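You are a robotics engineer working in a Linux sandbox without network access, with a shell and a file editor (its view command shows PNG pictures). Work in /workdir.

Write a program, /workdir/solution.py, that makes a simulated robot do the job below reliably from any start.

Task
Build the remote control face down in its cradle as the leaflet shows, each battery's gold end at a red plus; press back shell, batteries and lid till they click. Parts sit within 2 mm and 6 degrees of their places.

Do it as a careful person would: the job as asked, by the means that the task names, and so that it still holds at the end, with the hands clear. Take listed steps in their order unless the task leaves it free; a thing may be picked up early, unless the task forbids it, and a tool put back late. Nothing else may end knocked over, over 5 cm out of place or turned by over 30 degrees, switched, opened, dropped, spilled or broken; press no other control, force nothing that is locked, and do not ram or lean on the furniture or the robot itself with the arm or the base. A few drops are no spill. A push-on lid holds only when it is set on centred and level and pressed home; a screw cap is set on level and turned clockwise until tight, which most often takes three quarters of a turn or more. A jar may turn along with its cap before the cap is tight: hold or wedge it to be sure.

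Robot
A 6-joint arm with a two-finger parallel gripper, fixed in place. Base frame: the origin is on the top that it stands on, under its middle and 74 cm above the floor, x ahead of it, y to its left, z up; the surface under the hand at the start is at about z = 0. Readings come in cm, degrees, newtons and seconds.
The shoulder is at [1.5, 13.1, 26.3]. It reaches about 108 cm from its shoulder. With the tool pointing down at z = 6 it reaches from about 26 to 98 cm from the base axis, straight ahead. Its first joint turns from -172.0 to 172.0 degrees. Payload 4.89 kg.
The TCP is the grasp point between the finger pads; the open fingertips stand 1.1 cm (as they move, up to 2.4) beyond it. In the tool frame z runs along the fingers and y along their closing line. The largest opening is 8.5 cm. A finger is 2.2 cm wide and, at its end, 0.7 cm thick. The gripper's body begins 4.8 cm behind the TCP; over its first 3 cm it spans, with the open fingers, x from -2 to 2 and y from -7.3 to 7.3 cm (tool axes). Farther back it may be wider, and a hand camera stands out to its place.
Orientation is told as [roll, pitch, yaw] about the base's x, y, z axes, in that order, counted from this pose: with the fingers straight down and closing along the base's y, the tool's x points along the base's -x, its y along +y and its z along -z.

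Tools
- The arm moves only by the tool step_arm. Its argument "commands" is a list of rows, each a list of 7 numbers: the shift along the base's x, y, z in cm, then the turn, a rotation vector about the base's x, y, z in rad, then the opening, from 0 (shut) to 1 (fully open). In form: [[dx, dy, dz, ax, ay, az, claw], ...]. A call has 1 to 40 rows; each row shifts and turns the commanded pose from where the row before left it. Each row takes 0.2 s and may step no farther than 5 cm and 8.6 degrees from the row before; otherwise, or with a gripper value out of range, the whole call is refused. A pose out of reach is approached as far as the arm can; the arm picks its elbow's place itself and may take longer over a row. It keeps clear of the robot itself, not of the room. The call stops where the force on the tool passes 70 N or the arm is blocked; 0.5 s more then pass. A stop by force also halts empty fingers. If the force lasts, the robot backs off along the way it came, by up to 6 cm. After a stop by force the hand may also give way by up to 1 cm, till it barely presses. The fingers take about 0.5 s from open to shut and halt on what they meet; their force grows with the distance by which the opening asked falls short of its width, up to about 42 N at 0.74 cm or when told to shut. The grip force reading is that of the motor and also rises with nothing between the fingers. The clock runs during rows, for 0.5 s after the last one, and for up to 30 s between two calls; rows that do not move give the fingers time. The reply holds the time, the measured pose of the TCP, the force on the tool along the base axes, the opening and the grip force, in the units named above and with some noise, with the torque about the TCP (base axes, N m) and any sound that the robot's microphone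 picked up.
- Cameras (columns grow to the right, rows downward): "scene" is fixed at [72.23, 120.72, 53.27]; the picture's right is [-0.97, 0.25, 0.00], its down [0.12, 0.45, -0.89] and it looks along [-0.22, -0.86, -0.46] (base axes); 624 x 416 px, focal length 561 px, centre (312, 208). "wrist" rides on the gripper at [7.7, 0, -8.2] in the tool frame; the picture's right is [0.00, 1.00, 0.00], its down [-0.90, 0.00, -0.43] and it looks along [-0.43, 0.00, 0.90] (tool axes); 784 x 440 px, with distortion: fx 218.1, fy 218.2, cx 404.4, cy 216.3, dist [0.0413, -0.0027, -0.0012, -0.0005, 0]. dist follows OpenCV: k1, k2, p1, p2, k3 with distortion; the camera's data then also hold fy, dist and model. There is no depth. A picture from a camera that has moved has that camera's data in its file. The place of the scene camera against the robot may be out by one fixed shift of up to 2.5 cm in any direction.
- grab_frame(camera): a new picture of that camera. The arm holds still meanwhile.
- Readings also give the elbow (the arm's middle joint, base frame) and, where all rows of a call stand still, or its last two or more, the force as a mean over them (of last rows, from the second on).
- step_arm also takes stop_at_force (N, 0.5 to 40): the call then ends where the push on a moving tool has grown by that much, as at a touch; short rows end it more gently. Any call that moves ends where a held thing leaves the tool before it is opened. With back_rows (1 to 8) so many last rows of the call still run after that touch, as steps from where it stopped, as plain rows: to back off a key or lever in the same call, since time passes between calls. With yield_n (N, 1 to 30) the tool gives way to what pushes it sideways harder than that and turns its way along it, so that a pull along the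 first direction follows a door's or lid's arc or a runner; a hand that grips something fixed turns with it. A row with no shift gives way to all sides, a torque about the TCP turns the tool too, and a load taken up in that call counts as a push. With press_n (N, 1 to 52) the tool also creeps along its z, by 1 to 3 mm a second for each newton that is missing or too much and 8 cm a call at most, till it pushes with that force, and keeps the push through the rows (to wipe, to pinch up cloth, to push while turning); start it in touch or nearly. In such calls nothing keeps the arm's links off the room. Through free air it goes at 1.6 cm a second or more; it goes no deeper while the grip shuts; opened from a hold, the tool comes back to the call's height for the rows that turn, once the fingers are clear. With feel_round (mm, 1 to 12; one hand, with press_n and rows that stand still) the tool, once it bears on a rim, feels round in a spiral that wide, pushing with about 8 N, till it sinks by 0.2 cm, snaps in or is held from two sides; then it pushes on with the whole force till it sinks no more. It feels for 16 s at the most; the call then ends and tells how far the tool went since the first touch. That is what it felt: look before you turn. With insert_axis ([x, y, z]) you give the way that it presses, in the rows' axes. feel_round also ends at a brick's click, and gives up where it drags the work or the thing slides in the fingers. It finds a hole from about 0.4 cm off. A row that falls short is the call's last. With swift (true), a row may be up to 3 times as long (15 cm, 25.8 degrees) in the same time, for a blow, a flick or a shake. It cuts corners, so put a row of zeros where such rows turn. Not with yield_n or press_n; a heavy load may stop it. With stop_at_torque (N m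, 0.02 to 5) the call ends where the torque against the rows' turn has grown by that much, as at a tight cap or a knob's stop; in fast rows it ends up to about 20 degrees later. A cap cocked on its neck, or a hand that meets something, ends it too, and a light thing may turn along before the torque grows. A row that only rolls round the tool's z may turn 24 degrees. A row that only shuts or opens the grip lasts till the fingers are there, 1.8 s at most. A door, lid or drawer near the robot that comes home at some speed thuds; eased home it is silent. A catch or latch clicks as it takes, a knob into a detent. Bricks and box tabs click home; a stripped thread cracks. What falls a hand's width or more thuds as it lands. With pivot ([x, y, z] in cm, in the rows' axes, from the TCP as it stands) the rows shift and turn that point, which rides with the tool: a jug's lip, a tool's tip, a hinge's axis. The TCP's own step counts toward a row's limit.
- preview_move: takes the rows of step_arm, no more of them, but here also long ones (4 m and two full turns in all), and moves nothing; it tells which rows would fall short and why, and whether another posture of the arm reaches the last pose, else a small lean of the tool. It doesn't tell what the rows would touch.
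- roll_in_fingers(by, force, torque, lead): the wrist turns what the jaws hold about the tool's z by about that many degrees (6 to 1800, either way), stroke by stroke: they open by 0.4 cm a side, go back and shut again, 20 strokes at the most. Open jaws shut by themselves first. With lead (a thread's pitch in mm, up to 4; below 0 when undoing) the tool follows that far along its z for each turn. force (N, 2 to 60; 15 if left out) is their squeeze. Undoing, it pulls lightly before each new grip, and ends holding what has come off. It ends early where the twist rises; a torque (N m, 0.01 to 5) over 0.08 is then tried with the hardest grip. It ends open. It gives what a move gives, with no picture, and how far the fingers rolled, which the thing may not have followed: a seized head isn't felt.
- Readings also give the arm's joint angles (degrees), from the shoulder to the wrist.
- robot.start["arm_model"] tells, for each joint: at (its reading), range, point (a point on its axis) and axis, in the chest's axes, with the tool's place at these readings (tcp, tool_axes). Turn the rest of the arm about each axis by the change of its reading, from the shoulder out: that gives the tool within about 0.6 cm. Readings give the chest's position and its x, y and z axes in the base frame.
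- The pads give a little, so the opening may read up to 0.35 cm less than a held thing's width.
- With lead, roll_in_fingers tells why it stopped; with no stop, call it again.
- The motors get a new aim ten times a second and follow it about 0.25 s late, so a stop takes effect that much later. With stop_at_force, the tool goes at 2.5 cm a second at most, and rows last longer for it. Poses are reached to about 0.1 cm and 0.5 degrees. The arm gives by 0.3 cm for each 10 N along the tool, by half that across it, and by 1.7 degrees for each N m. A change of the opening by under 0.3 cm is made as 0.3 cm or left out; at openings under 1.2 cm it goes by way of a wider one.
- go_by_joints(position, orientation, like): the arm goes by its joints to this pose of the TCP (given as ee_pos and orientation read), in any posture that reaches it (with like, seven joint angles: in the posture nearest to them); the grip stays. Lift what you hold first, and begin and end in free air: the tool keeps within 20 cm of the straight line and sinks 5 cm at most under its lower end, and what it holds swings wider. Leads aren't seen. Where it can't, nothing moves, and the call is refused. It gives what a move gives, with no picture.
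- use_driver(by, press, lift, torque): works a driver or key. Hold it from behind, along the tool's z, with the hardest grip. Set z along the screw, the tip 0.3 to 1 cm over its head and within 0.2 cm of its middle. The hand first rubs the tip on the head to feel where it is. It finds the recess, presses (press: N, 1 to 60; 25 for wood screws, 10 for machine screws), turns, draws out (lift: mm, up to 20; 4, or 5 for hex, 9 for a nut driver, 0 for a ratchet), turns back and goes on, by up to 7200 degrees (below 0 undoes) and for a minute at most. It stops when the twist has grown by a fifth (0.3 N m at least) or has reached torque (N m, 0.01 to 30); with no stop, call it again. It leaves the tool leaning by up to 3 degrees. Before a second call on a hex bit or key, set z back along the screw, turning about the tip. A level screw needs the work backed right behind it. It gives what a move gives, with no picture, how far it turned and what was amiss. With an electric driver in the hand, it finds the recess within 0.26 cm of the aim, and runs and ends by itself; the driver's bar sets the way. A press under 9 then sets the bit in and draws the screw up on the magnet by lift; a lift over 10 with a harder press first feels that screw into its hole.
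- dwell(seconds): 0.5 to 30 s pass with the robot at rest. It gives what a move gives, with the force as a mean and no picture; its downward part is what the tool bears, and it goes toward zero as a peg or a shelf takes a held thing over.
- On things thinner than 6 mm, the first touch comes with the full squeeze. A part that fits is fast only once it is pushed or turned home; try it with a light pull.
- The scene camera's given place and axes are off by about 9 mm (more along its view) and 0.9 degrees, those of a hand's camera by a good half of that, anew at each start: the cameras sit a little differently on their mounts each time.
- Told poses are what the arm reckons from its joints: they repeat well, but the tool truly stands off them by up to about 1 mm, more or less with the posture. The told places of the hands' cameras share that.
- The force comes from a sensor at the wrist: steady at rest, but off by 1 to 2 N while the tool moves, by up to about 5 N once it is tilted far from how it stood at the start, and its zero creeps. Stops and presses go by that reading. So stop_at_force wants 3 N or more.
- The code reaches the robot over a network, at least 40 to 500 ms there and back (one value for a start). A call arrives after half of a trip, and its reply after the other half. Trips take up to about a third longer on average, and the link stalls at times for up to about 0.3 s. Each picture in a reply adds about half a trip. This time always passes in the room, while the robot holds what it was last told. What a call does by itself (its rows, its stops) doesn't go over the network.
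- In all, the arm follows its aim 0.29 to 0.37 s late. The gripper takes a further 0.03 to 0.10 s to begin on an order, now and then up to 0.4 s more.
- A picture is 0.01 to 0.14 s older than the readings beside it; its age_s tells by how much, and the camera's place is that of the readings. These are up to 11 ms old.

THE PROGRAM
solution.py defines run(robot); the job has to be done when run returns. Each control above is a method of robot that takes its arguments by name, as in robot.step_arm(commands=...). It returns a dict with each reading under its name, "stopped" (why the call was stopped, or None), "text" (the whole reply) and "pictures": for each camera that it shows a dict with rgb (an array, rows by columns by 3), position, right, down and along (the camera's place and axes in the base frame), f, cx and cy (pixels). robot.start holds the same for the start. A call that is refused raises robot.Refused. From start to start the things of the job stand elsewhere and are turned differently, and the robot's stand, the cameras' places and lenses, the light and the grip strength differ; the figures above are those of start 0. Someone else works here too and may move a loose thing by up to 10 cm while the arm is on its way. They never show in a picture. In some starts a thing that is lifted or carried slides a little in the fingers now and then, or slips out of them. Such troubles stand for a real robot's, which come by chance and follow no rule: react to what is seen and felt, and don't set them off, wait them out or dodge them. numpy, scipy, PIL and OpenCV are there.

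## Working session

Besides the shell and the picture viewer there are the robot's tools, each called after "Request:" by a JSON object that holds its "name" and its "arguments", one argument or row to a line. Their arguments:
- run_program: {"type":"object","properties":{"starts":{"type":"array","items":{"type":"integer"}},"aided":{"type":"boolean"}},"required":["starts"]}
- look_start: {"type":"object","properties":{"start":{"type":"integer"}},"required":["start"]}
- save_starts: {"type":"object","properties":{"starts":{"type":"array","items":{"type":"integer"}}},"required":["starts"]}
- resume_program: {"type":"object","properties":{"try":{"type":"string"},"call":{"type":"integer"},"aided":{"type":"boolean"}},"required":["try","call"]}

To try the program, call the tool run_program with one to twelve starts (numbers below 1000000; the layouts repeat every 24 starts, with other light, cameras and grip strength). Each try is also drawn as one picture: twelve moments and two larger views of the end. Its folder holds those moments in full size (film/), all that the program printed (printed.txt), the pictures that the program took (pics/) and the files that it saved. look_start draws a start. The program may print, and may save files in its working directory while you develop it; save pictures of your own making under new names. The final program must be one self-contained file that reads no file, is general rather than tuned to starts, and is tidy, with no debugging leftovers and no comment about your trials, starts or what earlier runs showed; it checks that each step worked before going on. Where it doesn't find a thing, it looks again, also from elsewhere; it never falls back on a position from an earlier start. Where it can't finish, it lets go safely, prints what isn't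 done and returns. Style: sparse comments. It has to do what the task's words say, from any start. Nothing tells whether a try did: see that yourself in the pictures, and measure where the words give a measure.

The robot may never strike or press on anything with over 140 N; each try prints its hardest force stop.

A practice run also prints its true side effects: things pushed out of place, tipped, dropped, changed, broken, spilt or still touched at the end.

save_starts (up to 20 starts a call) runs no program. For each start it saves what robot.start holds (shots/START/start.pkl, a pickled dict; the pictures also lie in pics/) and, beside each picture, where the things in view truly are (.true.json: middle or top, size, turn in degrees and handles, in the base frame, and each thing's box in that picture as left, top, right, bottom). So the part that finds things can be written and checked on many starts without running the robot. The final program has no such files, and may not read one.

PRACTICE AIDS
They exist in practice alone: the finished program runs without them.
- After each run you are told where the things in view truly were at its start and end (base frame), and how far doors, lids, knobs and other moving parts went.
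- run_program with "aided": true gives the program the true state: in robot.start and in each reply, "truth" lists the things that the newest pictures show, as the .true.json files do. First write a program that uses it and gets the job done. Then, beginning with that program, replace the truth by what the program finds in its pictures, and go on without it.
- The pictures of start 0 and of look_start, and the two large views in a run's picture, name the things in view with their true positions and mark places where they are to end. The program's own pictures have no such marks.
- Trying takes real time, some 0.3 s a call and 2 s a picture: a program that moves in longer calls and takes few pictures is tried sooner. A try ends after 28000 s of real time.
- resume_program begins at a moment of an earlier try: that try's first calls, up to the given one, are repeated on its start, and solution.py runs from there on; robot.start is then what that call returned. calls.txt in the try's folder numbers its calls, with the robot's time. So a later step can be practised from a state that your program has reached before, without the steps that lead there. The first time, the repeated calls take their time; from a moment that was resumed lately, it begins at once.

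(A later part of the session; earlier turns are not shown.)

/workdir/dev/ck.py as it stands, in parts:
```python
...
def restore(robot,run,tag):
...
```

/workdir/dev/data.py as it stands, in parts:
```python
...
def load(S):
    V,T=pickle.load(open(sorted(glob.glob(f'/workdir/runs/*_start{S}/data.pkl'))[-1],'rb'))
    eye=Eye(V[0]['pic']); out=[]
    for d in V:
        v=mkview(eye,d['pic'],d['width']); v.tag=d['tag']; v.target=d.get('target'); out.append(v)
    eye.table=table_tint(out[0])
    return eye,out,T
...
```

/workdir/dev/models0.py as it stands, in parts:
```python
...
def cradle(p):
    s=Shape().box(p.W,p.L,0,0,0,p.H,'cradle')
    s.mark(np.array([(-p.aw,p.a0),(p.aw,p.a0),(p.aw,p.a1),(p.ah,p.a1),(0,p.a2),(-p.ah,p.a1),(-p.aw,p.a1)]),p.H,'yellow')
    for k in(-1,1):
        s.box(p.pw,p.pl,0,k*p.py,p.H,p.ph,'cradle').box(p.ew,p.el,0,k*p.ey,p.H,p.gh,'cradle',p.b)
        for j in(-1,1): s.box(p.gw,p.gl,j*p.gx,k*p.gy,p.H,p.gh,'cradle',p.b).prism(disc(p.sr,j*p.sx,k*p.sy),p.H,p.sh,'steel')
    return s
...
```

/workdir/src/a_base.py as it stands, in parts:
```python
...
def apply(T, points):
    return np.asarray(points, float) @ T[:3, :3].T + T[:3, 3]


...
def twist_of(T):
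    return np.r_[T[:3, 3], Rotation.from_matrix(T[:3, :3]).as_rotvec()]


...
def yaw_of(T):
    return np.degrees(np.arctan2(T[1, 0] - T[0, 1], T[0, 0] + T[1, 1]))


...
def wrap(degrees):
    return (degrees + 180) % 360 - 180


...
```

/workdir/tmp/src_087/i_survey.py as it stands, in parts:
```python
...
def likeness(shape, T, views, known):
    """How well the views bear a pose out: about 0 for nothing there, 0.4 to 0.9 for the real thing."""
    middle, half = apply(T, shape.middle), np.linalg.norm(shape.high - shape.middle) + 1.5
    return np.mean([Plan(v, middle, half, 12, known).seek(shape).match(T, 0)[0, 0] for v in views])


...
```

View /workdir/tmp/s.png

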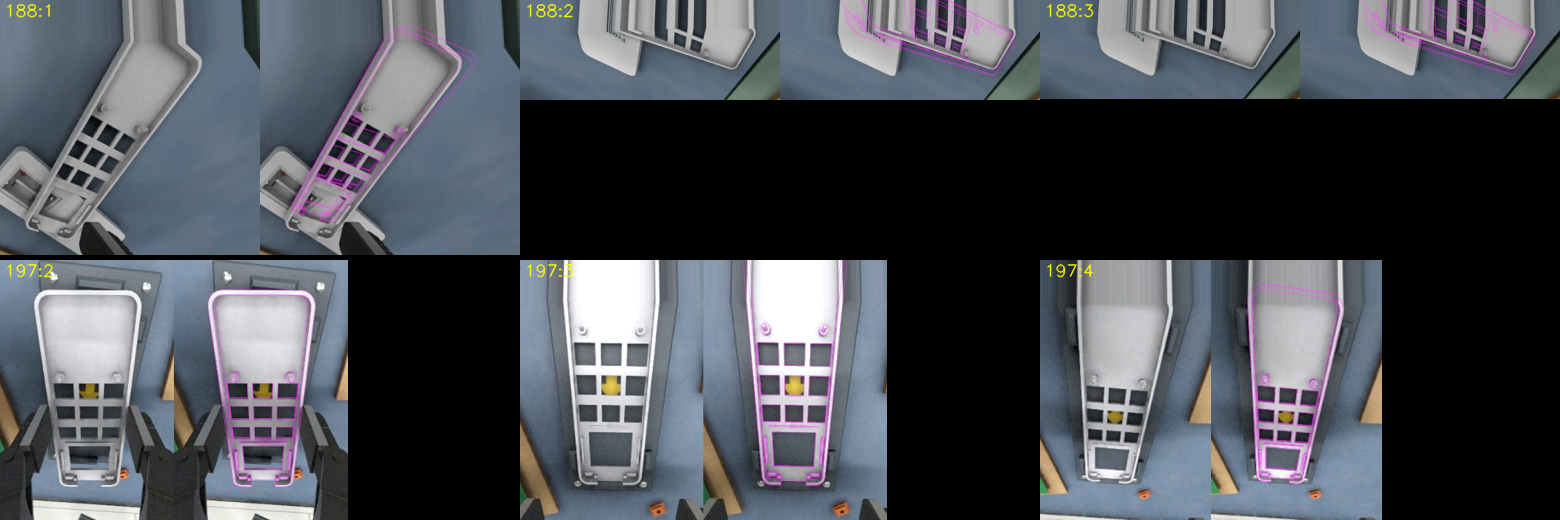

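```bash
cd /workdir && export OMP_NUM_THREADS=1 OPENBLAS_NUM_THREADS=1 && cat > tmp/t.py <<'EOF'
import sys; sys.path[:0]=['/workdir/src','/workdir/dev']
from ck import *
import os,time; os.chdir('/workdir/tmp')
class R: start=None; Refused=Exception
for r in sorted(glob.glob('/workdir/runs/087_*')+glob.glob('/workdir/runs/092_*'),key=lambda r:int(r[-3:])%24):
    b=restore(R,r.split('/')[-1],'front_shell'); S=int(r.split('start')[-1])
    A,B=b.trays; d=A[:3,3]-B[:3,3]
    sc=[likeness(s,T,b.close_views,[]) for s,T in b.fixtures]
    print(S,'L%d'%(S%24),'yaw %.1f'%yaw_of(b.cradle),'guess %+.0f'%wrap(np.degrees(np.arctan2(d[1],d[0]))-yaw_of(b.cradle)),'off',apply(inv(b.cradle),(A[:3,3]+B[:3,3])/2)[:2].round(1),'z %.2f %.2f %.2f'%(b.cradle[2,3],A[2,3],B[2,3]),'fix',(twist_of(b.eye.fix)*(1,1,1,57,57,57)).round(1),np.round(sc,2))
EOF
python3 tmp/t.py
```

```text
192 L0 yaw -135.0 guess +4 off [1.3 2.1] z -0.07 -0.15 -0.26 fix [-0.5  0.1  0.2 -0.1 -0.1  0.1] [0.7  0.36 0.51]
193 L1 yaw -180.0 guess -2 off [ 0.2 -1.8] z -0.01 -0.17 -0.15 fix [-0.1 -0.1  0.2 -0.1 -0.  -0. ] [0.63 0.37 0.44]
194 L2 yaw -135.0 guess +2 off [1.  2.4] z -0.07 -0.20 -0.22 fix [-0.5  0.5  0.3  0.3  0.1 -0.4] [0.67 0.37 0.36]
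195 L3 yaw -134.9 guess +4 off [1.1 1. ] z -0.05 -0.14 -0.22 fix [ 0.1  0.3 -0.2 -0.1  0.4  0. ] [0.7  0.33 0.42]
196 L4 yaw -134.9 guess +1 off [0.1 0.2] z -0.05 -0.21 -0.15 fix [-0.4  0.3  1.1  0.3  0.3 -0. ] [0.73 0.43 0.49]
197 L5 yaw -130.0 guess +21 off [ 0.3 -2.5] z 0.04 -0.08 -0.15 fix [ 0.3 -0.2  1.  -0.2  0.2 -0.3] [0.43 0.42 0.43]
174 L6 yaw -135.0 guess +0 off [ 0. -0.] z -0.05 -0.20 -0.22 fix [-0.   0.1 -0.4  0.6 -0.6 -0. ] [0.7  0.42 0.48]
175 L7 yaw -135.1 guess +0 off [-0. -0.] z -0.08 -0.24 -0.24 fix [ 0.6 -0.3  0.3  0.4 -0.2 -0.5] [0.47 0.47 0.36]
176 L8 yaw -134.8 guess -5 off [ 0.4 -1. ] z -0.09 -0.22 -0.24 fix [-0.2 -0.1  1.1 -0.1  0.2  0.1] [0.73 0.43 0.51]
177 L9 yaw -134.9 guess +15 off [ 0.3 -4.4] z -0.04 -0.18 -0.21 fix [0.4 0.2 0.4 0.4 0.1 0.3] [0.71 0.44 0.38]
178 L10 yaw -134.7 guess +3 off [-0.3 -0.8] z -0.02 -0.12 -0.21 fix [ 0.2  0.4  0.1  0.5 -0.3  0.5] [0.7  0.37 0.45]
179 L11 yaw -135.1 guess -2 off [2.  2.1] z 0.00 -0.20 -0.10 fix [ 0.4  0.3 -0.2  0.1 -0.4  0.4] [0.66 0.31 0.49]
180 L12 yaw -135.9 guess -1 off [ 0.9 -0.2] z 0.08 -1.50 -0.10 fix [ 0.6  0.1 -0.6  1.   0.1  1.2] [0.63 0.1  0.46]
181 L13 yaw -134.9 guess +9 off [-0.1  4. ] z -0.04 -0.17 -0.20 fix [-0.4 -0.5  0.2  0.1  0.7 -0.2] [0.6  0.5  0.37]
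182 L14 yaw -134.5 guess -5 off [ 0.1 -1.6] z 0.14 -0.03 -0.09 fix [ 0.5 -0.2 -0.3 -0.4  0.7 -0.5] [0.26 0.4  0.34]
183 L15 yaw -134.6 guess +1 off [0.5 0.9] z -0.01 -0.19 -0.11 fix [ 0.4  0.2 -1.3  0.1  0.1 -0. ] [0.67 0.4  0.42]
184 L16 yaw -135.0 guess -3 off [0.1 1. ] z -0.01 -0.15 -0.15 fix [-0.4 -0.6  1.  -0.2 -0.5 -0.2] [0.7  0.35 0.54]
185 L17 yaw -135.2 guess +2 off [2.2 1.3] z -0.08 -0.22 -0.21 fix [ 0.2  0.   1.1 -0.5  0.2  0.6] [0.74 0.4  0.49]
186 L18 yaw -134.9 guess -15 off [ 0.7 -4.6] z -0.03 -0.18 -0.17 fix [ 0.  -0.4  0.3  0.3 -0.3 -0.4] [0.71 0.39 0.42]
187 L19 yaw -135.1 guess +2 off [ 0.2 -0.6] z -0.05 -0.25 -0.17 fix [-0.2  0.3 -0.5  0.4  0.5 -0.1] [0.7  0.42 0.47]
188 L20 yaw -134.8 guess -3 off [0.5 0.9] z 1.17 1.02 1.10 fix [-0.1  0.8  0.6  0.1  0.  -0.2] [0.52 0.31 0.39]
189 L21 yaw 178.3 guess -9 off [ 0.3 -3. ] z 0.33 0.60 0.47 fix [ 0.2 -0.   1.1 -1.4 -1.3  1.1] [0.32 0.29 0.4 ]
190 L22 yaw -134.6 guess +1 off [-0.2  4.6] z -0.07 -0.22 -0.21 fix [ 0.1 -0.2 -1.   0.5 -0.   0.7] [0.67 0.42 0.44]
191 L23 yaw -134.8 guess +3 off [-1.5 -1. ] z -0.04 -0.19 -0.19 fix [-0.4 -0.2  0.7  0.   0.2  0.5] [0.71 0.45 0.47]
```

```bash
cd /workdir && export OMP_NUM_THREADS=1 OPENBLAS_NUM_THREADS=1 && cat > dev/mk_station.py <<'EOF'
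import sys; sys.path[:0]=['/workdir/src','/workdir/dev']
from ck import *
import os; os.makedirs('/workdir/tmp/st',exist_ok=True); os.chdir('/workdir/tmp')
class R: start=None; Refused=Exception
for r in sorted(glob.glob('/workdir/runs/*')):
    n=r.split('/')[-1]
    if int(n[:3])<53 or not os.path.exists(r+'/ck_front_shell.pkl') or os.path.exists(f'st/{n}.pkl'): continue
    a=restore(R,n,'front_shell')
    b=restore(R,n,'display_frame') if os.path.exists(r+'/ck_display_frame.pkl') else None
    pickle.dump(dict(views=[(v.rgb,v.told,v.tool,v.width) for v in a.close_views],eye=a.eye,first=(a.eye.fix,a.cradle,a.trays),
        true=b and (b.eye.fix,b.parts['front shell'].pose,b.trays)),open(f'st/{n}.pkl','wb'))
EOF
python3 dev/mk_station.py; ls tmp/st | wc -l; du -sh tmp/st; cat > tmp/t.py <<'EOF'
import sys; sys.path[:0]=['/workdir/src','/workdir/dev']
from ck import *
for f in sorted(glob.glob('/workdir/tmp/st/*.pkl')):
    d=pickle.load(open(f,'rb')); S=int(f.split('start')[-1][:-4]); fix,c,tr=d['first']
    if not d['true']: print(f[-16:],'no truth'); continue
    e=twist_of(inv(d['true'][0])@fix)*(1,1,1,57,57,57); dc=inv(d['true'][1])@c
    if np.abs(e[:3]).max()>.3 or np.abs(e[3:]).max()>.5 or abs(yaw_of(dc))>1 or abs(c[2,3])>.25 or min(t[2,3] for t in tr)<-.45: print(f[-16:],'L%d'%(S%24),e.round(1),dc[:2,3].round(2),round(yaw_of(dc),1),np.round([c[2,3],tr[0][2,3],tr[1][2,3]],2))
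EOF
python3 tmp/t.py
```

```text
84
416M	tmp/st
/053_start92.pkl no truth
069_start129.pkl L9 [ 0.  -0.   0.7  0.5  0.1 -0.4] [0.16 0.3 ] 0.5 [-0.14 -0.88 -0.93]
073_start149.pkl L5 [-0.   0.1  0.   0.2  0.1 -0.2] [-0.03  0.02] 3.4 [-0.05 -0.23 -0.14]
079_start162.pkl L18 [-0.3  0.1  0.1  0.4  0.4 -0.6] [-0.   -0.31] 0.8 [ 0.01 -0.27 -0.15]
087_start180.pkl L12 [ 0.1  0.2  0.1  0.6 -0.5  0.7] [ 0.03 -0.01] -0.7 [ 0.08 -1.5  -0.1 ]
092_start188.pkl no truth
092_start189.pkl L21 [ 0.  -0.4 -0.7 -1.1 -0.8  1.4] [-0.33  0.02] -1.5 [0.33 0.6  0.47]
092_start197.pkl L5 [-0.  -0.  -0.  -0.1  0.2 -0.3] [0.01 0.  ] 4.8 [ 0.04 -0.08 -0.15]
```

```bash
cd /workdir && cat src/h_station.py && cat tmp/t.py && cat dev/mk_station.py
```

```text
from g_find import *  # dev


# ---------------------------------------------------------------- the station

class Station(Mover):
    """Finds the fixed things, and sets the camera right against them."""

    def __init__(self, robot):
        super().__init__(robot)
        self.cradle, self.trays, self.survey = None, [], []

    @property
    def fixtures(self):
        return [(CRADLE, self.cradle), *zip(TRAYS, self.trays)]

    def find_trays(self):
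        self.move(raised(self.aim, 42 - self.aim[2, 3]))
        views, seen = [], []
        for bearing in (20, -25, 0, 55, -60):
            self.travel(downward(*turn('z', bearing) @ (52, 0, 42), bearing - 90, 8))
            views.append(self.look())
            if self.eye.table is None:
                self.eye.table = table_tint(views[0])
            for spot in spots(TRAYS[1], views[-1:], 0.8, 6, 1.5, 60)[:4]:
                seen.append(search(TRAYS[1], spins(3, 0, 180), spot, views[-1:], 5, 2.5)[0])
            pairs = [(a + b, A, B) for a, A in seen for b, B in seen
                     if min(a, b) > 0.45 and 26 < gap(A, B)[0] < 46 and np.hypot(*B[:2, 3]) < 95
                     and np.hypot(*A[:2, 3]) < np.hypot(*B[:2, 3])]
            if len(views) < 2 or not pairs:
                continue
            pair = max(pairs, key=lambda p: p[0])[1:]
            for A, B in (pair, pair[::-1]):
                x, y, _ = A[:3, 3] - B[:3, 3]
                yaw = np.degrees(np.arctan2(y, x))
                self.cradle = flat(*(A[:2, 3] + B[:2, 3]) / 2, 0, yaw)
                self.trays = [flat(*T[:2, 3], 0, yaw + wrap(2 * (yaw_of(T) - yaw)) / 2) for T in (A, B)]
                self.leaflets = leaflet_feet(views, self.cradle[:3, 3], yaw)
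                if any((np.abs((inv(self.cradle) @ L)[:2, 3] - (0, 18)) < (24, 11)).all() for L in self.leaflets):
                    return views
        raise Trouble('the parts boards and the leaflet are not to be seen')

    def find_station(self):
        overviews = self.find_trays()
        middle, yaw = apply(self.cradle, (0, 0, 1.2)), yaw_of(self.cradle)
        self.home = apply(self.cradle, (0, -10, 32))
        views = [self.look_at(middle, yaw + 90, 3, 0, 24)]
        score, self.cradle = search(CRADLE, spins(2, yaw, 30), middle, views, 4, 5)[0]
        if score < 0.15:
            raise Trouble('the cradle is not to be seen')
        self.trays = [search(s, spins(1, yaw_of(T), 10), apply(T, s.middle), views, 2, 4)[0][1]
                      for s, T in zip(TRAYS, self.trays)]
        middle, yaw = apply(self.cradle, (0, 0, 1.2)), yaw_of(self.cradle)
        views += [self.look_at(middle, yaw + spin, back, 0, height)
                  for spin, back, height in ((0, 1, 16), (0, 10, 12), (180, 10, 12), (180, 1, 16))]
        self.cradle, *self.trays = calibrate(self.eye, self.fixtures, views, zooms=(0.2, 0.4, 0.8))
        self.close_views = views
        self.survey = [views[0]] + self.look_round()
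        self.leaflets = leaflet_feet(overviews + self.survey, middle, yaw)

    def look_round(self):
        views = []
        for x, y in ((-26, 8), (-26, -16), (0, -18), (0, 10), (24, 8), (24, -16)):
            with suppress(Trouble):
                views.append(self.look_at(apply(self.cradle, (x, y, 0)), yaw_of(self.cradle) + 90, 3, 0, 26))
        return views
import sys; sys.path[:0]=['/workdir/src','/workdir/dev']
from ck import *
for f in sorted(glob.glob('/workdir/tmp/st/*.pkl')):
    d=pickle.load(open(f,'rb')); S=int(f.split('start')[-1][:-4]); fix,c,tr=d['first']
    if not d['true']: print(f[-16:],'no truth'); continue
    e=twist_of(inv(d['true'][0])@fix)*(1,1,1,57,57,57); dc=inv(d['true'][1])@c
    if np.abs(e[:3]).max()>.3 or np.abs(e[3:]).max()>.5 or abs(yaw_of(dc))>1 or abs(c[2,3])>.25 or min(t[2,3] for t in tr)<-.45: print(f[-16:],'L%d'%(S%24),e.round(1),dc[:2,3].round(2),round(yaw_of(dc),1),np.round([c[2,3],tr[0][2,3],tr[1][2,3]],2))
import sys; sys.path[:0]=['/workdir/src','/workdir/dev']
from ck import *
import os; os.makedirs('/workdir/tmp/st',exist_ok=True); os.chdir('/workdir/tmp')
class R: start=None; Refused=Exception
for r in sorted(glob.glob('/workdir/runs/*')):
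    n=r.split('/')[-1]
    if int(n[:3])<53 or not os.path.exists(r+'/ck_front_shell.pkl') or os.path.exists(f'st/{n}.pkl'): continue
    a=restore(R,n,'front_shell')
    b=restore(R,n,'display_frame') if os.path.exists(r+'/ck_display_frame.pkl') else None
    pickle.dump(dict(views=[(v.rgb,v.told,v.tool,v.width) for v in a.close_views],eye=a.eye,first=(a.eye.fix,a.cradle,a.trays),
        true=b and (b.eye.fix,b.parts['front shell'].pose,b.trays)),open(f'st/{n}.pkl','wb'))
```

```bash
cd /workdir && cat src/d_fit.py
```

```text
from c_parts import *  # dev


# ---------------------------------------------------------------- fitting shapes to pictures

LEVEL = (1, 1, 1e-4, 1e-4, 1e-4, 1)


def blur(image, sigma):
    return cv2.GaussianBlur(image, (0, 0), sigma, borderType=cv2.BORDER_REPLICATE)


def total(image):
    return image[..., 0] + image[..., 1] + image[..., 2]


class Eye:
    """The hand camera's lens, and the correction of its told place."""

    def __init__(self, picture):
        self.f = np.array([picture['f'], picture.get('fy', picture['f'])])
        self.centre = np.array([picture['cx'], picture['cy']])
        self.dist = picture.get('dist', np.zeros(5))
        self.fix = np.eye(4)
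        self.softness = 0.9
        self.table = None

    def pixels(self, x, y):
        k1, k2, p1, p2, k3 = (float(k) for k in self.dist)
        r = np.minimum(x * x + y * y, 9)
        g = 1 + r * (k1 + r * (k2 + r * k3))
        return (self.centre[0] + self.f[0] * (x * g + 2 * p1 * x * y + p2 * (r + 2 * x * x)),
                self.centre[1] + self.f[1] * (y * g + p1 * (r + 2 * y * y) + 2 * p2 * x * y))


class View:
    """A picture, with what of the hand stands in it."""

    def __init__(self, eye, picture, tool=None, hand=()):
        self.eye, self.rgb, self.tool, self.hand, self.cover = eye, picture['rgb'], tool, list(hand), None
        axes = np.c_[picture['right'], picture['down'], picture['along']]
        self.told = pose(picture['position'], Rotation.from_matrix(axes).as_matrix())

    @property
    def lens(self):
        return self.told @ self.eye.fix

    def project(self, points):
        q = apply(inv(self.lens), points)
        z = np.maximum(q[..., 2], 1e-3)
        return self.eye.pixels(q[..., 0] / z, q[..., 1] / z)

    def clear_of_hand(self, points):
        if self.cover is None:
            hand = [(s, inv(self.lens) @ T) for s, T in self.hand]
            self.cover = render(hand, 100.0, np.array([200.0, 110.0]), (400, 220))[0] > 0
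        q = apply(inv(self.lens), points)
        q = np.clip(100 * q[..., :2] / np.maximum(q[..., 2:], 1e-3) + (200.5, 110.5), 0, (399, 219)).astype(int)
        return ~self.cover[q[..., 1], q[..., 0]]

    def sample(self, u, v, soften=0.0):
        image = self.rgb.astype(np.float32)
        u, v = u.astype(np.float32), v.astype(np.float32)
        h, w = image.shape[:2]
        return (cv2.remap(blur(image, soften) if soften else image, u, v, cv2.INTER_CUBIC, None, cv2.BORDER_REPLICATE),
                (u > 1) & (v > 1) & (u < w - 2) & (v < h - 2))


class Patch:
    """The undistorted part of a view round some points, at a given zoom."""

    def __init__(self, view, points, zoom, margin=14):
        eye = view.eye
        self.view, self.f = view, eye.f[0] * zoom
        q = apply(inv(view.lens), points)
        q = np.clip(q[:, :2] / np.maximum(q[:, 2:], 0.5), (-1.8, -1.0), (1.7, 1.0)) * self.f
        self.centre = margin - q.min(0)
        self.size = tuple(int(n) for n in np.ptp(q, axis=0) + 2 * margin)
        self.x, self.y = np.meshgrid(*[(np.arange(n) - c) / self.f for n, c in zip(self.size, self.centre)])
        soften = max(0.5, 0.9 / zoom)
        self.sigma = zoom * np.hypot(soften, eye.softness)
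        self.image, self.valid = view.sample(*eye.pixels(self.x, self.y), soften)
        if view.hand:
            self.valid &= self.draw(view.hand)[0] == 0
        self.reach = np.ones((2 * int(1.7 * self.sigma) + 1,) * 2, np.uint8)
        self.inner = cv2.erode(self.valid.astype(np.uint8), self.reach) > 0

    def draw(self, bodies):
        back = inv(self.view.lens)
        return render([(s, back @ T) for s, T in bodies], self.f, self.centre, self.size)

    def colours(self, tone):
        """The colour that each tone has, locally, in the picture."""
        h, w = tone.shape
        cell = int(3 * self.sigma) + 1
        rows, columns = h // cell + 1, w // cell + 1
        rank = np.cumsum(np.bincount(tone.ravel()) > 0) - 1
        count = rank[-1] + 1
        key = ((rank[tone] * rows + (np.arange(h) // cell)[:, None]) * columns + np.arange(w) // cell).ravel()
        edge = np.zeros((h, w), np.float32)
        edge[1:-1, 1:-1] = (tone[1:-1, 2:] != tone[1:-1, :-2]) | (tone[2:, 1:-1] != tone[:-2, 1:-1])
        weight = self.valid * np.exp(-5 * self.sigma * blur(edge, self.sigma)) + 1e-9

        def local(values):
            sums = np.bincount(key, values.ravel(), count * rows * columns).astype(np.float32)
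            sums = sums.reshape(count, rows, columns)
            wide = cv2.sepFilter2D(sums.reshape(-1, columns), -1, np.float32([0.4, 1, 0.4]), np.float32([1]))
            wide = wide.reshape(sums.shape)
            out = wide + 1e-4 * sums.sum((1, 2), keepdims=True)
            out[:, 1:] += 0.4 * wide[:, :-1]
            out[:, :-1] += 0.4 * wide[:, 1:]
            return out.ravel()

        norm = local(weight) + 1e-12
        means = np.stack([local(weight * self.image[..., c]) / norm for c in range(3)], -1)
        return means[key].reshape(h, w, 3)

    def compare(self, bodies):
        """Draws the bodies in the picture's own colours; gives the slopes and weights for moving the first."""
        tone, near = self.draw(bodies)
        mine = (tone > 0) & (tone <= len(bodies[0][0].paints))
        paint = self.colours(tone)
        front = cv2.dilate(near, self.reach)
        own = cv2.dilate(near * mine, self.reach)
        dx, dy = np.zeros_like(paint), np.zeros_like(paint)
        dx[:, 1:-1] = (paint[:, 2:] - paint[:, :-2]) * (tone[:, 2:] != tone[:, :-2])[..., None]
        dy[1:-1] = (paint[2:] - paint[:-2]) * (tone[2:] != tone[:-2])[..., None]
        dx, dy = blur(dx, self.sigma) / 2, blur(dy, self.sigma) / 2
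        steep = total(dx * dx + dy * dy) * self.sigma ** 2
        rest = self.image - blur(paint, self.sigma)
        dx, dy, rest = (q - cv2.blur(q, (2 * int(3 * self.sigma) + 1,) * 2) for q in (dx, dy, rest))
        noise = blur(total(rest * rest), 1.5 * self.sigma)
        weight = 1 / (6 + noise + 0.12 * blur(steep, 1.5 * self.sigma)) / self.sigma ** 2
        use = self.inner & (own > 0) & (own > 0.998 * front) & (steep > 0.3)
        self.tone, self.mine, self.paint = tone, mine, paint
        return use, own[use], dx[use], dy[use], rest[use], weight[use]

    def equations(self, bodies):
        """Normal equations for a small twist of the first body, in the lens's axes."""
        use, near, dx, dy, rest, weight = self.compare(bodies)
        x, y, zero = self.x[use], self.y[use], np.zeros(len(near))
        du = self.f * np.c_[near, zero, -x * near, -x * y, 1 + x * x, -y]
        dv = self.f * np.c_[zero, near, -y * near, -1 - y * y, x * y, x]
        xx, xy, yy = (weight * total(q) for q in (dx * dx, dx * dy, dy * dy))
        H = du.T @ (xx[:, None] * du + xy[:, None] * dv) + dv.T @ (xy[:, None] * du + yy[:, None] * dv)
        g = du.T @ (weight * total(dx * rest)) + dv.T @ (weight * total(dy * rest))
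        return H, -g


def refine(shape, T, views, others=(), zooms=(0.5, 1, 2), slack=(1, 1, 1, 0.5, 0.5, 0.5), prior=None, rounds=5):
    """Moves the shape till its edges lie on those in the views. slack: how far it may stray from prior, own axes."""
    prior = T if prior is None else prior
    hold = np.diag(1 / np.square(slack))
    for zoom in zooms:
        patches = [Patch(v, apply(T, shape.corners), zoom) for v in views]
        for _ in range(rounds):
            H, g = hold.copy(), -hold @ twist_of(inv(prior) @ T)
            for patch in patches:
                A = adjoint(inv(patch.view.lens) @ T)
                h, b = patch.equations([(shape, T), *others])
                H, g = H + A.T @ h @ A, g + A.T @ b
            step = np.linalg.solve(H, g) * 1.3
            moved = nudged(T, step)
            far = np.abs(apply(moved, shape.corners) - apply(T, shape.corners)).max()
            T = moved
            if far < 0.012 / zoom:
                break
    return T


def calibrate(eye, bodies, views, others=(), zooms=(0.5, 1, 2), rounds=4, doubt=0.1):
    """Corrects the camera's place on the hand and the poses of level (shape, pose) bodies; doubt is in their heights."""
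    poses, levels = [T for _, T in bodies], [flat(*T[:3, 3], yaw_of(T)) for _, T in bodies]
    hold = 1 / np.square([0.4, 0.4, 0.7] + [0.012] * 3 + [3, 3, doubt, 1e-4, 1e-4, 0.3] * len(bodies))
    for zoom in np.repeat(zooms, rounds):
        H = np.diag(hold)
        g = -hold * np.concatenate([twist_of(eye.fix)] + [twist_of(inv(L) @ T) for L, T in zip(levels, poses)])
        placed = [(s, T) for (s, _), T in zip(bodies, poses)]
        for i, (shape, T) in enumerate(placed):
            for view in views:
                patch = Patch(view, apply(T, shape.corners), zoom)
                h, b = patch.equations([placed[i], *placed[:i], *placed[i + 1:], *others])
                J = np.zeros((6, len(g)))
                J[:, :6], J[:, 6 * i + 6:6 * i + 12] = -np.eye(6), adjoint(inv(view.lens) @ T)
                H, g = H + J.T @ h @ J, g + J.T @ b
        step = np.linalg.solve(H, g).reshape(-1, 6) * 1.3
        eye.fix, poses = nudged(eye.fix, step[0]), [nudged(T, d) for T, d in zip(poses, step[1:])]
    return poses
```

```bash
cd /workdir && cat src/g_find.py && sed -n 1,80p dev/ck.py && grep -n "calibrate\|close_views" src/*.py
```

```text
from f_world import *  # dev


# ---------------------------------------------------------------- finding shapes in pictures

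# Log brightness, red - blue and green - magenta against the table top, then the spreads of brightness and of hue.
PAINTS = {
    'table': (0, 0, 0, 0.45, 0.06), 'wood': (0.15, 0.93, 0.05, 0.45, 0.1), 'slate': (-0.35, 0.15, 0.01, 0.4, 0.05),
    'white': (0.55, 0.31, 0, 0.35, 0.05), 'grey': (0.3, 0.2, 0, 0.3, 0.05), 'black': (-1.2, 0.28, 0, 0.5, 0.12),
    'navy': (-0.5, -0.29, 0.03, 0.4, 0.1), 'orange': (-0.1, 1.65, -0.05, 0.4, 0.2), 'green': (-0.55, 0, 0.66, 0.4, 0.14),
    'ruby': (-1.3, 0.95, -0.38, 0.5, 0.22), 'pink': (0.1, 0.85, -0.36, 0.3, 0.1), 'gold': (-0.3, 1.6, 0.4, 0.6, 0.22),
    'yellow': (0.35, 1.8, 0.55, 0.3, 0.22), 'red': (-0.1, 1.1, -0.38, 0.5, 0.25), 'steel': (0.2, 0.3, 0, 0.6, 0.07),
    'sage': (0.15, 0.31, 0.1, 0.35, 0.05)}
GROUNDS = ('table', 'wood', 'slate', 'white', 'black')
OPPONENT = np.float32([[1 / 3, 1 / 3, 1 / 3], [1, 0, -1], [-0.5, 1, -0.5]])


def tints(image):
    return cv2.transform(np.log(np.maximum(image, 0) + 6), OPPONENT)


def table_tint(view):
    """The blue of the table top as this camera shows it."""
    t = tints(blur(view.rgb.astype(np.float32), 1.5))[:240:3, ::3].reshape(-1, 3)
    t = t[t[:, 0] > np.median(t[:, 0]) - 0.7]
    blue = np.percentile(t[:, 1], 6)
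    for _ in range(4):
        tint = np.median(t[np.abs(t[:, 1] - blue) < 0.09], 0)
        blue = tint[1]
    return tint


def misfit(tint, paint):
    *mean, bright, hue = PAINTS[paint]
    d = (tint - np.float32(mean)) / np.float32([bright, hue, 0.7 * hue])
    return 3 * np.log1p(total(d * d) / 5) + np.float32(np.log(bright * hue * hue))


def edges(tint):
    """Edge directions as doubled-angle vectors, near unit length where the edge is clear."""
    tint = blur(tint * np.float32([1, 0.6, 0.6]), 0.8)
    gx, gy = (cv2.Sobel(tint, -1, *d, scale=0.125) for d in ((1, 0), (0, 1)))
    xx, yy = total(gx * gx), total(gy * gy)
    return np.dstack([xx - yy, 2 * total(gx * gy)]) / (xx + yy + 0.03 ** 2)[..., None]


class Plan:
    """A view redrawn from straight above, on a level grid round a point."""

    def __init__(self, view, spot, half, scale, known=()):
        self.spot, self.scale, self.n = spot, scale, int(half * scale)
        offset = view.lens[:3, 3] - spot
        self.back = inv(pose(view.lens[:3, 3], np.diag([1.0, -1, -1])))
        self.f, self.centre = scale * offset[2], self.n + scale * offset[:2] * (1, -1)
        self.drift = -scale * offset[:2] * (1, -1) / offset[2]
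        steps = np.arange(-self.n, self.n + 1) / scale
        self.points = spot + np.dstack([*np.meshgrid(steps, -steps), np.zeros((len(steps),) * 2)])
        detail = view.eye.f[0] / np.linalg.norm(offset) / scale
        image, self.valid = view.sample(*view.project(self.points), max(0.6, 0.45 * detail))
        self.tone, _ = render([(s, self.back @ T) for s, T in known], self.f, self.centre, self.valid.shape)
        self.known = np.array(['table'] + [p for s, _ in known for p in s.paints])
        self.valid &= view.clear_of_hand(self.points) & ~self.expects('print')
        self.tint = tints(image) - view.eye.table
        self.edges = edges(self.tint) * cv2.erode(self.valid.astype(np.uint8), np.ones((5, 5)))[..., None]
        self.grounds = {p: misfit(self.tint, p) for p in GROUNDS}
        if known:
            for p in set(self.known[np.unique(self.tone)]) - {'white', 'black', 'print'} | set(GROUNDS[:3]):
                self.grounds[p] = misfit(self.tint, p) + (3 if p in GROUNDS else 30) * ~self.expects(p)

    def expects(self, paint):
        return cv2.dilate((self.known == paint)[self.tone].astype(np.uint8), np.ones((5, 5))) > 0

    def odds(self, paint):
        """From -1 to 1, how much more a pixel looks like the paint than like a background."""
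        rival = np.min([m for p, m in self.grounds.items() if p != paint], 0)
        odds = np.tanh(0.4 * (rival - misfit(self.tint, paint))) * self.valid
        if paint == 'ruby':
            odds = np.maximum(odds, 0.7 * self.odds('white'))  # it glares
        return np.where(self.expects(paint), np.minimum(odds, 0), odds).astype(np.float32)

    def seek(self, shape):
        self.shape, self.paints = shape, sorted(set(shape.paints) - {'steel'})
        odds = [self.odds(p) for p in self.paints]
        self.cues = [*odds, np.maximum(odds[self.paints.index(shape.lead)], 0), *cv2.split(self.edges)]
        self.index = np.array([-1] + [self.paints.index(p) if p != 'steel' else -1 for p in shape.paints])
        return self

    def match(self, T, reach):
        """The shape's score for shifts from T of up to reach pixels."""
        shape, P = self.shape, self.back @ T
        q = apply(P, shape.corners)
        q = self.f * q[:, :2] / q[:, 2:] + self.centre
        low = np.floor(q.min(0)).astype(int) - 5
        w, h = np.ceil(q.max(0)).astype(int) + 6 - low
        tone, near = render([(shape, P)], self.f, self.centre - low, (w, h))
        inside = tone > 0
        look = np.float32([(0, 0, 0)] + [PAINTS[p][:3] for p in shape.paints])
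        look[shape.tones + 1, 0] += 0.35 * (shape.normal @ T[2, :3] - 1)
        tint = look[tone]
        tint[inside, 0] -= np.minimum(0.6 * (1 / near[inside] - 1 / near.max()), 0.3)
        outline = edges(tint)
        masks = [(self.index[tone] == i).astype(np.float32) for i in range(len(self.paints))]
        shares = [m.sum() ** 0.5 for m in masks]
        grown = cv2.dilate(inside.astype(np.float32), None)
        hull = cv2.fillConvexPoly(0 * grown, cv2.convexHull(cv2.findNonZero(grown)), 1)
        ring, holes = cv2.dilate(hull, np.ones((7, 7))) - hull, hull - grown
        stencil = [m / max(s * sum(shares), 1) for m, s in zip(masks, shares)] \
            + [-0.7 * ring / ring.sum() - 0.5 * holes / (holes.sum() + 0.03 * hull.sum())] \
            + list(cv2.split(outline / (outline ** 2).sum()))
        score = 0
        for cue, weights in zip(self.cues, stencil):
            window = cv2.warpAffine(cue, np.float32([[1, 0, reach - low[0]], [0, 1, reach - low[1]]]),
                                    (w + 2 * reach, h + 2 * reach), flags=cv2.INTER_NEAREST)
            score = score + cv2.matchTemplate(window, weights, cv2.TM_CCORR)
        return score / 2


def spots(shape, views, height, size, scale, half, known=()):
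    """Places where the views show a blot of the shape's leading paint, best first."""
    found = []
    for view in views:
        plan = Plan(view, np.r_[(view.lens[:3, 3] + 0.3 * half * view.lens[:3, 2])[:2], height], half, scale, known)
        odds = np.maximum(plan.odds(shape.lead), 0)
        blot = blur(odds, size * scale) - blur(odds + 0.3 * ~plan.valid.astype(bool), 2.2 * size * scale).astype(np.float32)
        peaks = (blot >= cv2.dilate(blot, np.ones((2 * int(1.5 * size * scale) + 1,) * 2))) & (blot > 0.02)
        found += zip(blot[peaks], plan.points[peaks])
    kept = []
    for _, p in sorted(found, key=lambda f: -f[0]):
        if all(np.linalg.norm(p - q) > 2 * size + 1 for q in kept):
            kept.append(p)
    return kept


def search(shape, turns, spot, views, reach, scale, rises=(0,), known=()):
    """For each orientation, the best pose near spot and its score; best first."""
    half = reach + np.linalg.norm(shape.high - shape.middle) + 2
    plans = [Plan(view, spot, half, scale, known).seek(shape) for view in views]
    n, found = int(reach * scale), []
    shifts = np.round([[p.drift * dz for p in plans] for dz in rises]).astype(int)
    extra = int(np.abs(shifts).max())
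    for R in turns:
        T = pose(spot - R @ shape.middle, R)
        maps = [p.match(T, n + extra) for p in plans]
        scores = np.array([sum(m[y:y + 2 * n + 1, x:x + 2 * n + 1] for m, (x, y) in zip(maps, row + extra))
                           for row in shifts]) / len(plans)
        k, i, j = np.unravel_index(scores.argmax(), scores.shape)
        found.append((scores.max(), pose(((j - n) / scale, (n - i) / scale, rises[k])) @ T))
    return sorted(found, key=lambda f: -f[0])


def spins(step, middle=0.0, span=360):
    return [turn('z', middle + a) for a in np.arange(-span / 2, span / 2, step) + step / 2]


def leaflet_feet(views, middle, yaw):
    """Poses of the leaflets near a place, told by the straight white edge that each stands on."""
    scale = 2
    plans = [Plan(view, np.r_[middle[:2], 0], 90, scale) for view in views]
    seen = [p.valid * (np.hypot(*(p.points - v.lens[:3, 3]).T[:2]).T < 1.3 * v.lens[2, 3]) for p, v in zip(plans, views)]
    blue = sum(s * np.clip(p.tint[..., 1] / 0.12 - 1, -1, 1) for p, s in zip(plans, seen)) / np.maximum(sum(seen), 1)
    white = sum(s * p.odds('white') for p, s in zip(plans, seen)) / np.maximum(sum(seen), 1)
    steps = np.arange(-26 * scale, 26 * scale + 1) / scale
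    grid = np.stack(np.meshgrid(steps, -steps), -1)
    angles, scores = yaw + np.arange(-30, 31, 2), []
    for angle in angles:
        x, y = (grid @ turn('z', angle)[:2, :2]).transpose(2, 0, 1)
        sheet, before = (np.abs(x) < 21) & (y > 0) & (y < 1.6), (np.abs(x) < 21) & (y < 0) & (y > -1.6)
        beside = (np.abs(np.abs(x) - 23) < 2) & (y > 0) & (y < 1.6)
        scores.append(cv2.filter2D(white, -1, 0.4 * (sheet / sheet.sum() - before / before.sum()))
                      - cv2.filter2D(blue, -1, 0.2 * beside / beside.sum()))
    scores, points, found = np.array(scores), plans[0].points, []
    scores[:, (points - middle) @ turn('z', yaw)[:, 1] < 6] = 0
    while scores.max() > 0.45 and len(found) < 4:
        k, i, j = np.unravel_index(scores.argmax(), scores.shape)
        found.append(flat(*points[i, j], angles[k]))
        scores[:, np.linalg.norm(points - points[i, j], axis=2) < 38] = 0
    return found
"""Checkpoints: wraps the robot, counts calls, pickles the builder before each step."""
import os; os.environ['OMP_NUM_THREADS']='1'; os.environ['OPENBLAS_NUM_THREADS']='1'
import sys; sys.path[:0]=['/workdir/src','/workdir/dev']
import pickle,glob
import l_job, c_parts
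from l_job import *
from dev_log import log,snap
SH={k:v for k,v in vars(c_parts).items() if isinstance(v,Shape)}; SH.update(T0=TRAYS[0],T1=TRAYS[1]); ID={id(v):k for k,v in SH.items()}
class Counted:
    def __init__(s,r,n=0): s.r=r; s.n=n; s.start=r.start; s.Refused=r.Refused; s.truth={}; s.last={}
    def __getattr__(s,k):
        f=getattr(s.r,k)
        def g(**a):
            s.n+=1; out=f(**a)
            if 'passed its limit' in out['text'] or 'leant' in out['text'] or 'blocked' in out['text']: log('!FORCE call',s.n,str(out['stopped'])[:70])
            if k=='grab_frame':
                for t in out.get('truth',()): s.last.setdefault(t['name'],[]).append((s.n,t))
            with open('texts.txt','a') as o: o.write(f'{s.n} {k} '+' | '.join(l for l in out['text'].split('\n') if not l.startswith(('time_s','ee_pos','orientation','ft_force','mean force','torque','width','grip_force','joint angles','elbow','joints allow','chest')))+' '+str([q for q in out if q not in ('text','stopped','time_s','ee_pos','orientation','ft_force','mean force','torque','width','grip_force','joint angles','elbow','pictures','truth','chest position','chest axes')])+'\n')
            if k=='grab_frame' and 'truth' in out: s.truth=out['truth']
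            return out
        return g
class P(pickle.Pickler):
    def persistent_id(s,o):
        if isinstance(o,Counted): return 'robot'
        return ID.get(id(o)) if isinstance(o,Shape) else None
WANT={'display frame':(0,5,0),'display':(0,5,0),'temperature rocker':(-1.767,.963,0),'power key':(1.767,1.941,0),'key mat':(0,0,0),'infrared window':(0,7.715,0),'circuit board':(0,1.79,0),'back shell':(0,0,0),'battery lid':(0,BAY,0)}
def audit(b):
    L=b.robot.last
    if 'front shell' not in L: return
    f=L['front shell'][-1][1]; F=flat(*f['centre'],f['yaw']); out=[]
    for n,w in WANT.items():
        if n in L:
            t=L[n][-1][1]; d=apply(inv(F),t['centre'])-w
            out.append('%s %.1f %.1f z%.1f y%.0f t%d'%(n.split()[-1],d[0],d[1],t['centre'][2],wrap(t['yaw']-f['yaw']),t['tilt']))
    c,t=zip(*L.get('black battery',[(0,None)]))
    for t in [q for k,q in zip(c,t) if q and k==c[-1]]:
        d=apply(inv(F),t['centre']); out.append('bat %.1f %.1f z%.1f y%.0f'%(d[0],d[1]-BAY,t['centre'][2],wrap(t['yaw']-f['yaw'])))
    log('AUDIT',' | '.join(out).replace('-0.0','0').replace('0.0','0').replace('y-0','y0'))
def save(b,tag):
    P(open(f'ck_{tag}.pkl','wb')).dump((b.robot.n,b)); log('== checkpoint',tag,'call',b.robot.n)
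def restore(robot,run,tag):
    r=Counted(robot)
    class U(pickle.Unpickler):
        def persistent_load(s,k): return r if k=='robot' else SH[k]
    r.n,b=U(open(f'/workdir/runs/{run}/ck_{tag}.pkl','rb')).load()
    vars(b).setdefault('unsure',False)
    for p in b.parts.values():
        for k,v in vars(all_parts()[p.name]).items(): vars(p).setdefault(k,v)
        p.tips=all_parts()[p.name].tips
    return b
import dev_log; dev_log.HOOK[:]=[save]
def fresh(robot): return Builder(Counted(robot))

def whole(robot):
    import traceback
    BUILDER[:]=[fresh(robot)]
    try: l_job.run(robot)
    except Exception: log('!CRASH',traceback.format_exc()[-600:]); raise
    audit(BUILDER[0]); log('END')
STEPS={s.name:s for s in (*CASE_STEPS,battery_step('first battery',1,1),battery_step('second battery',-1,-1),LID_STEP)}
def onward(robot,run,name,last='battery lid'):
    b=restore(robot,run,name.replace(' ','_')); names=list(STEPS)
    for n in names[names.index(name):names.index(last)+1]:
        b.fit_in(STEPS[n])
        if n=='front shell': b.gauge()
    return b

DROP={}
_put=Builder.put
def put(self,step):
    if DROP.get(step.name):
        share=DROP[step.name].pop(0); move=self.move
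        def broken(*goals,pace=4.5,**o):
            self.move=move; del self.__dict__['move']
            path=self.through(self.aim,*goals,pace=pace); k=min(int(share*len(path)),len(path)-1); path=(path+[path[-1]]*3)[:k+4]
            rows=self.rows(path)
            for r in rows[k:]: r[6]=min(1,r[6]+.13)
            self.opening=rows[-1][6]*FULL
            for i in range(0,len(rows),40): self.reply=self.robot.step_arm(commands=rows[i:i+40])
            self.aim=self.tool; log('!INJECT',share); self.lose(path[k+1])
src/d_fit.py:171:def calibrate(eye, bodies, views, others=(), zooms=(0.5, 1, 2), rounds=4, doubt=0.1):
src/h_station.py:56:        self.cradle, *self.trays = calibrate(self.eye, self.fixtures, views, zooms=(0.2, 0.4, 0.8))
src/h_station.py:57:        self.close_views = views
src/l_job.py:188:        front.pose, = calibrate(self.eye, [(FRONT, raised(front.pose, rise))], views, self.fixtures,
src/l_job.py:191:        self.cradle, *self.trays = [refine(s, flat(*T[:2, 3], 0, yaw_of(T)), self.close_views, (), (0.4, 0.8), LEVEL)
```

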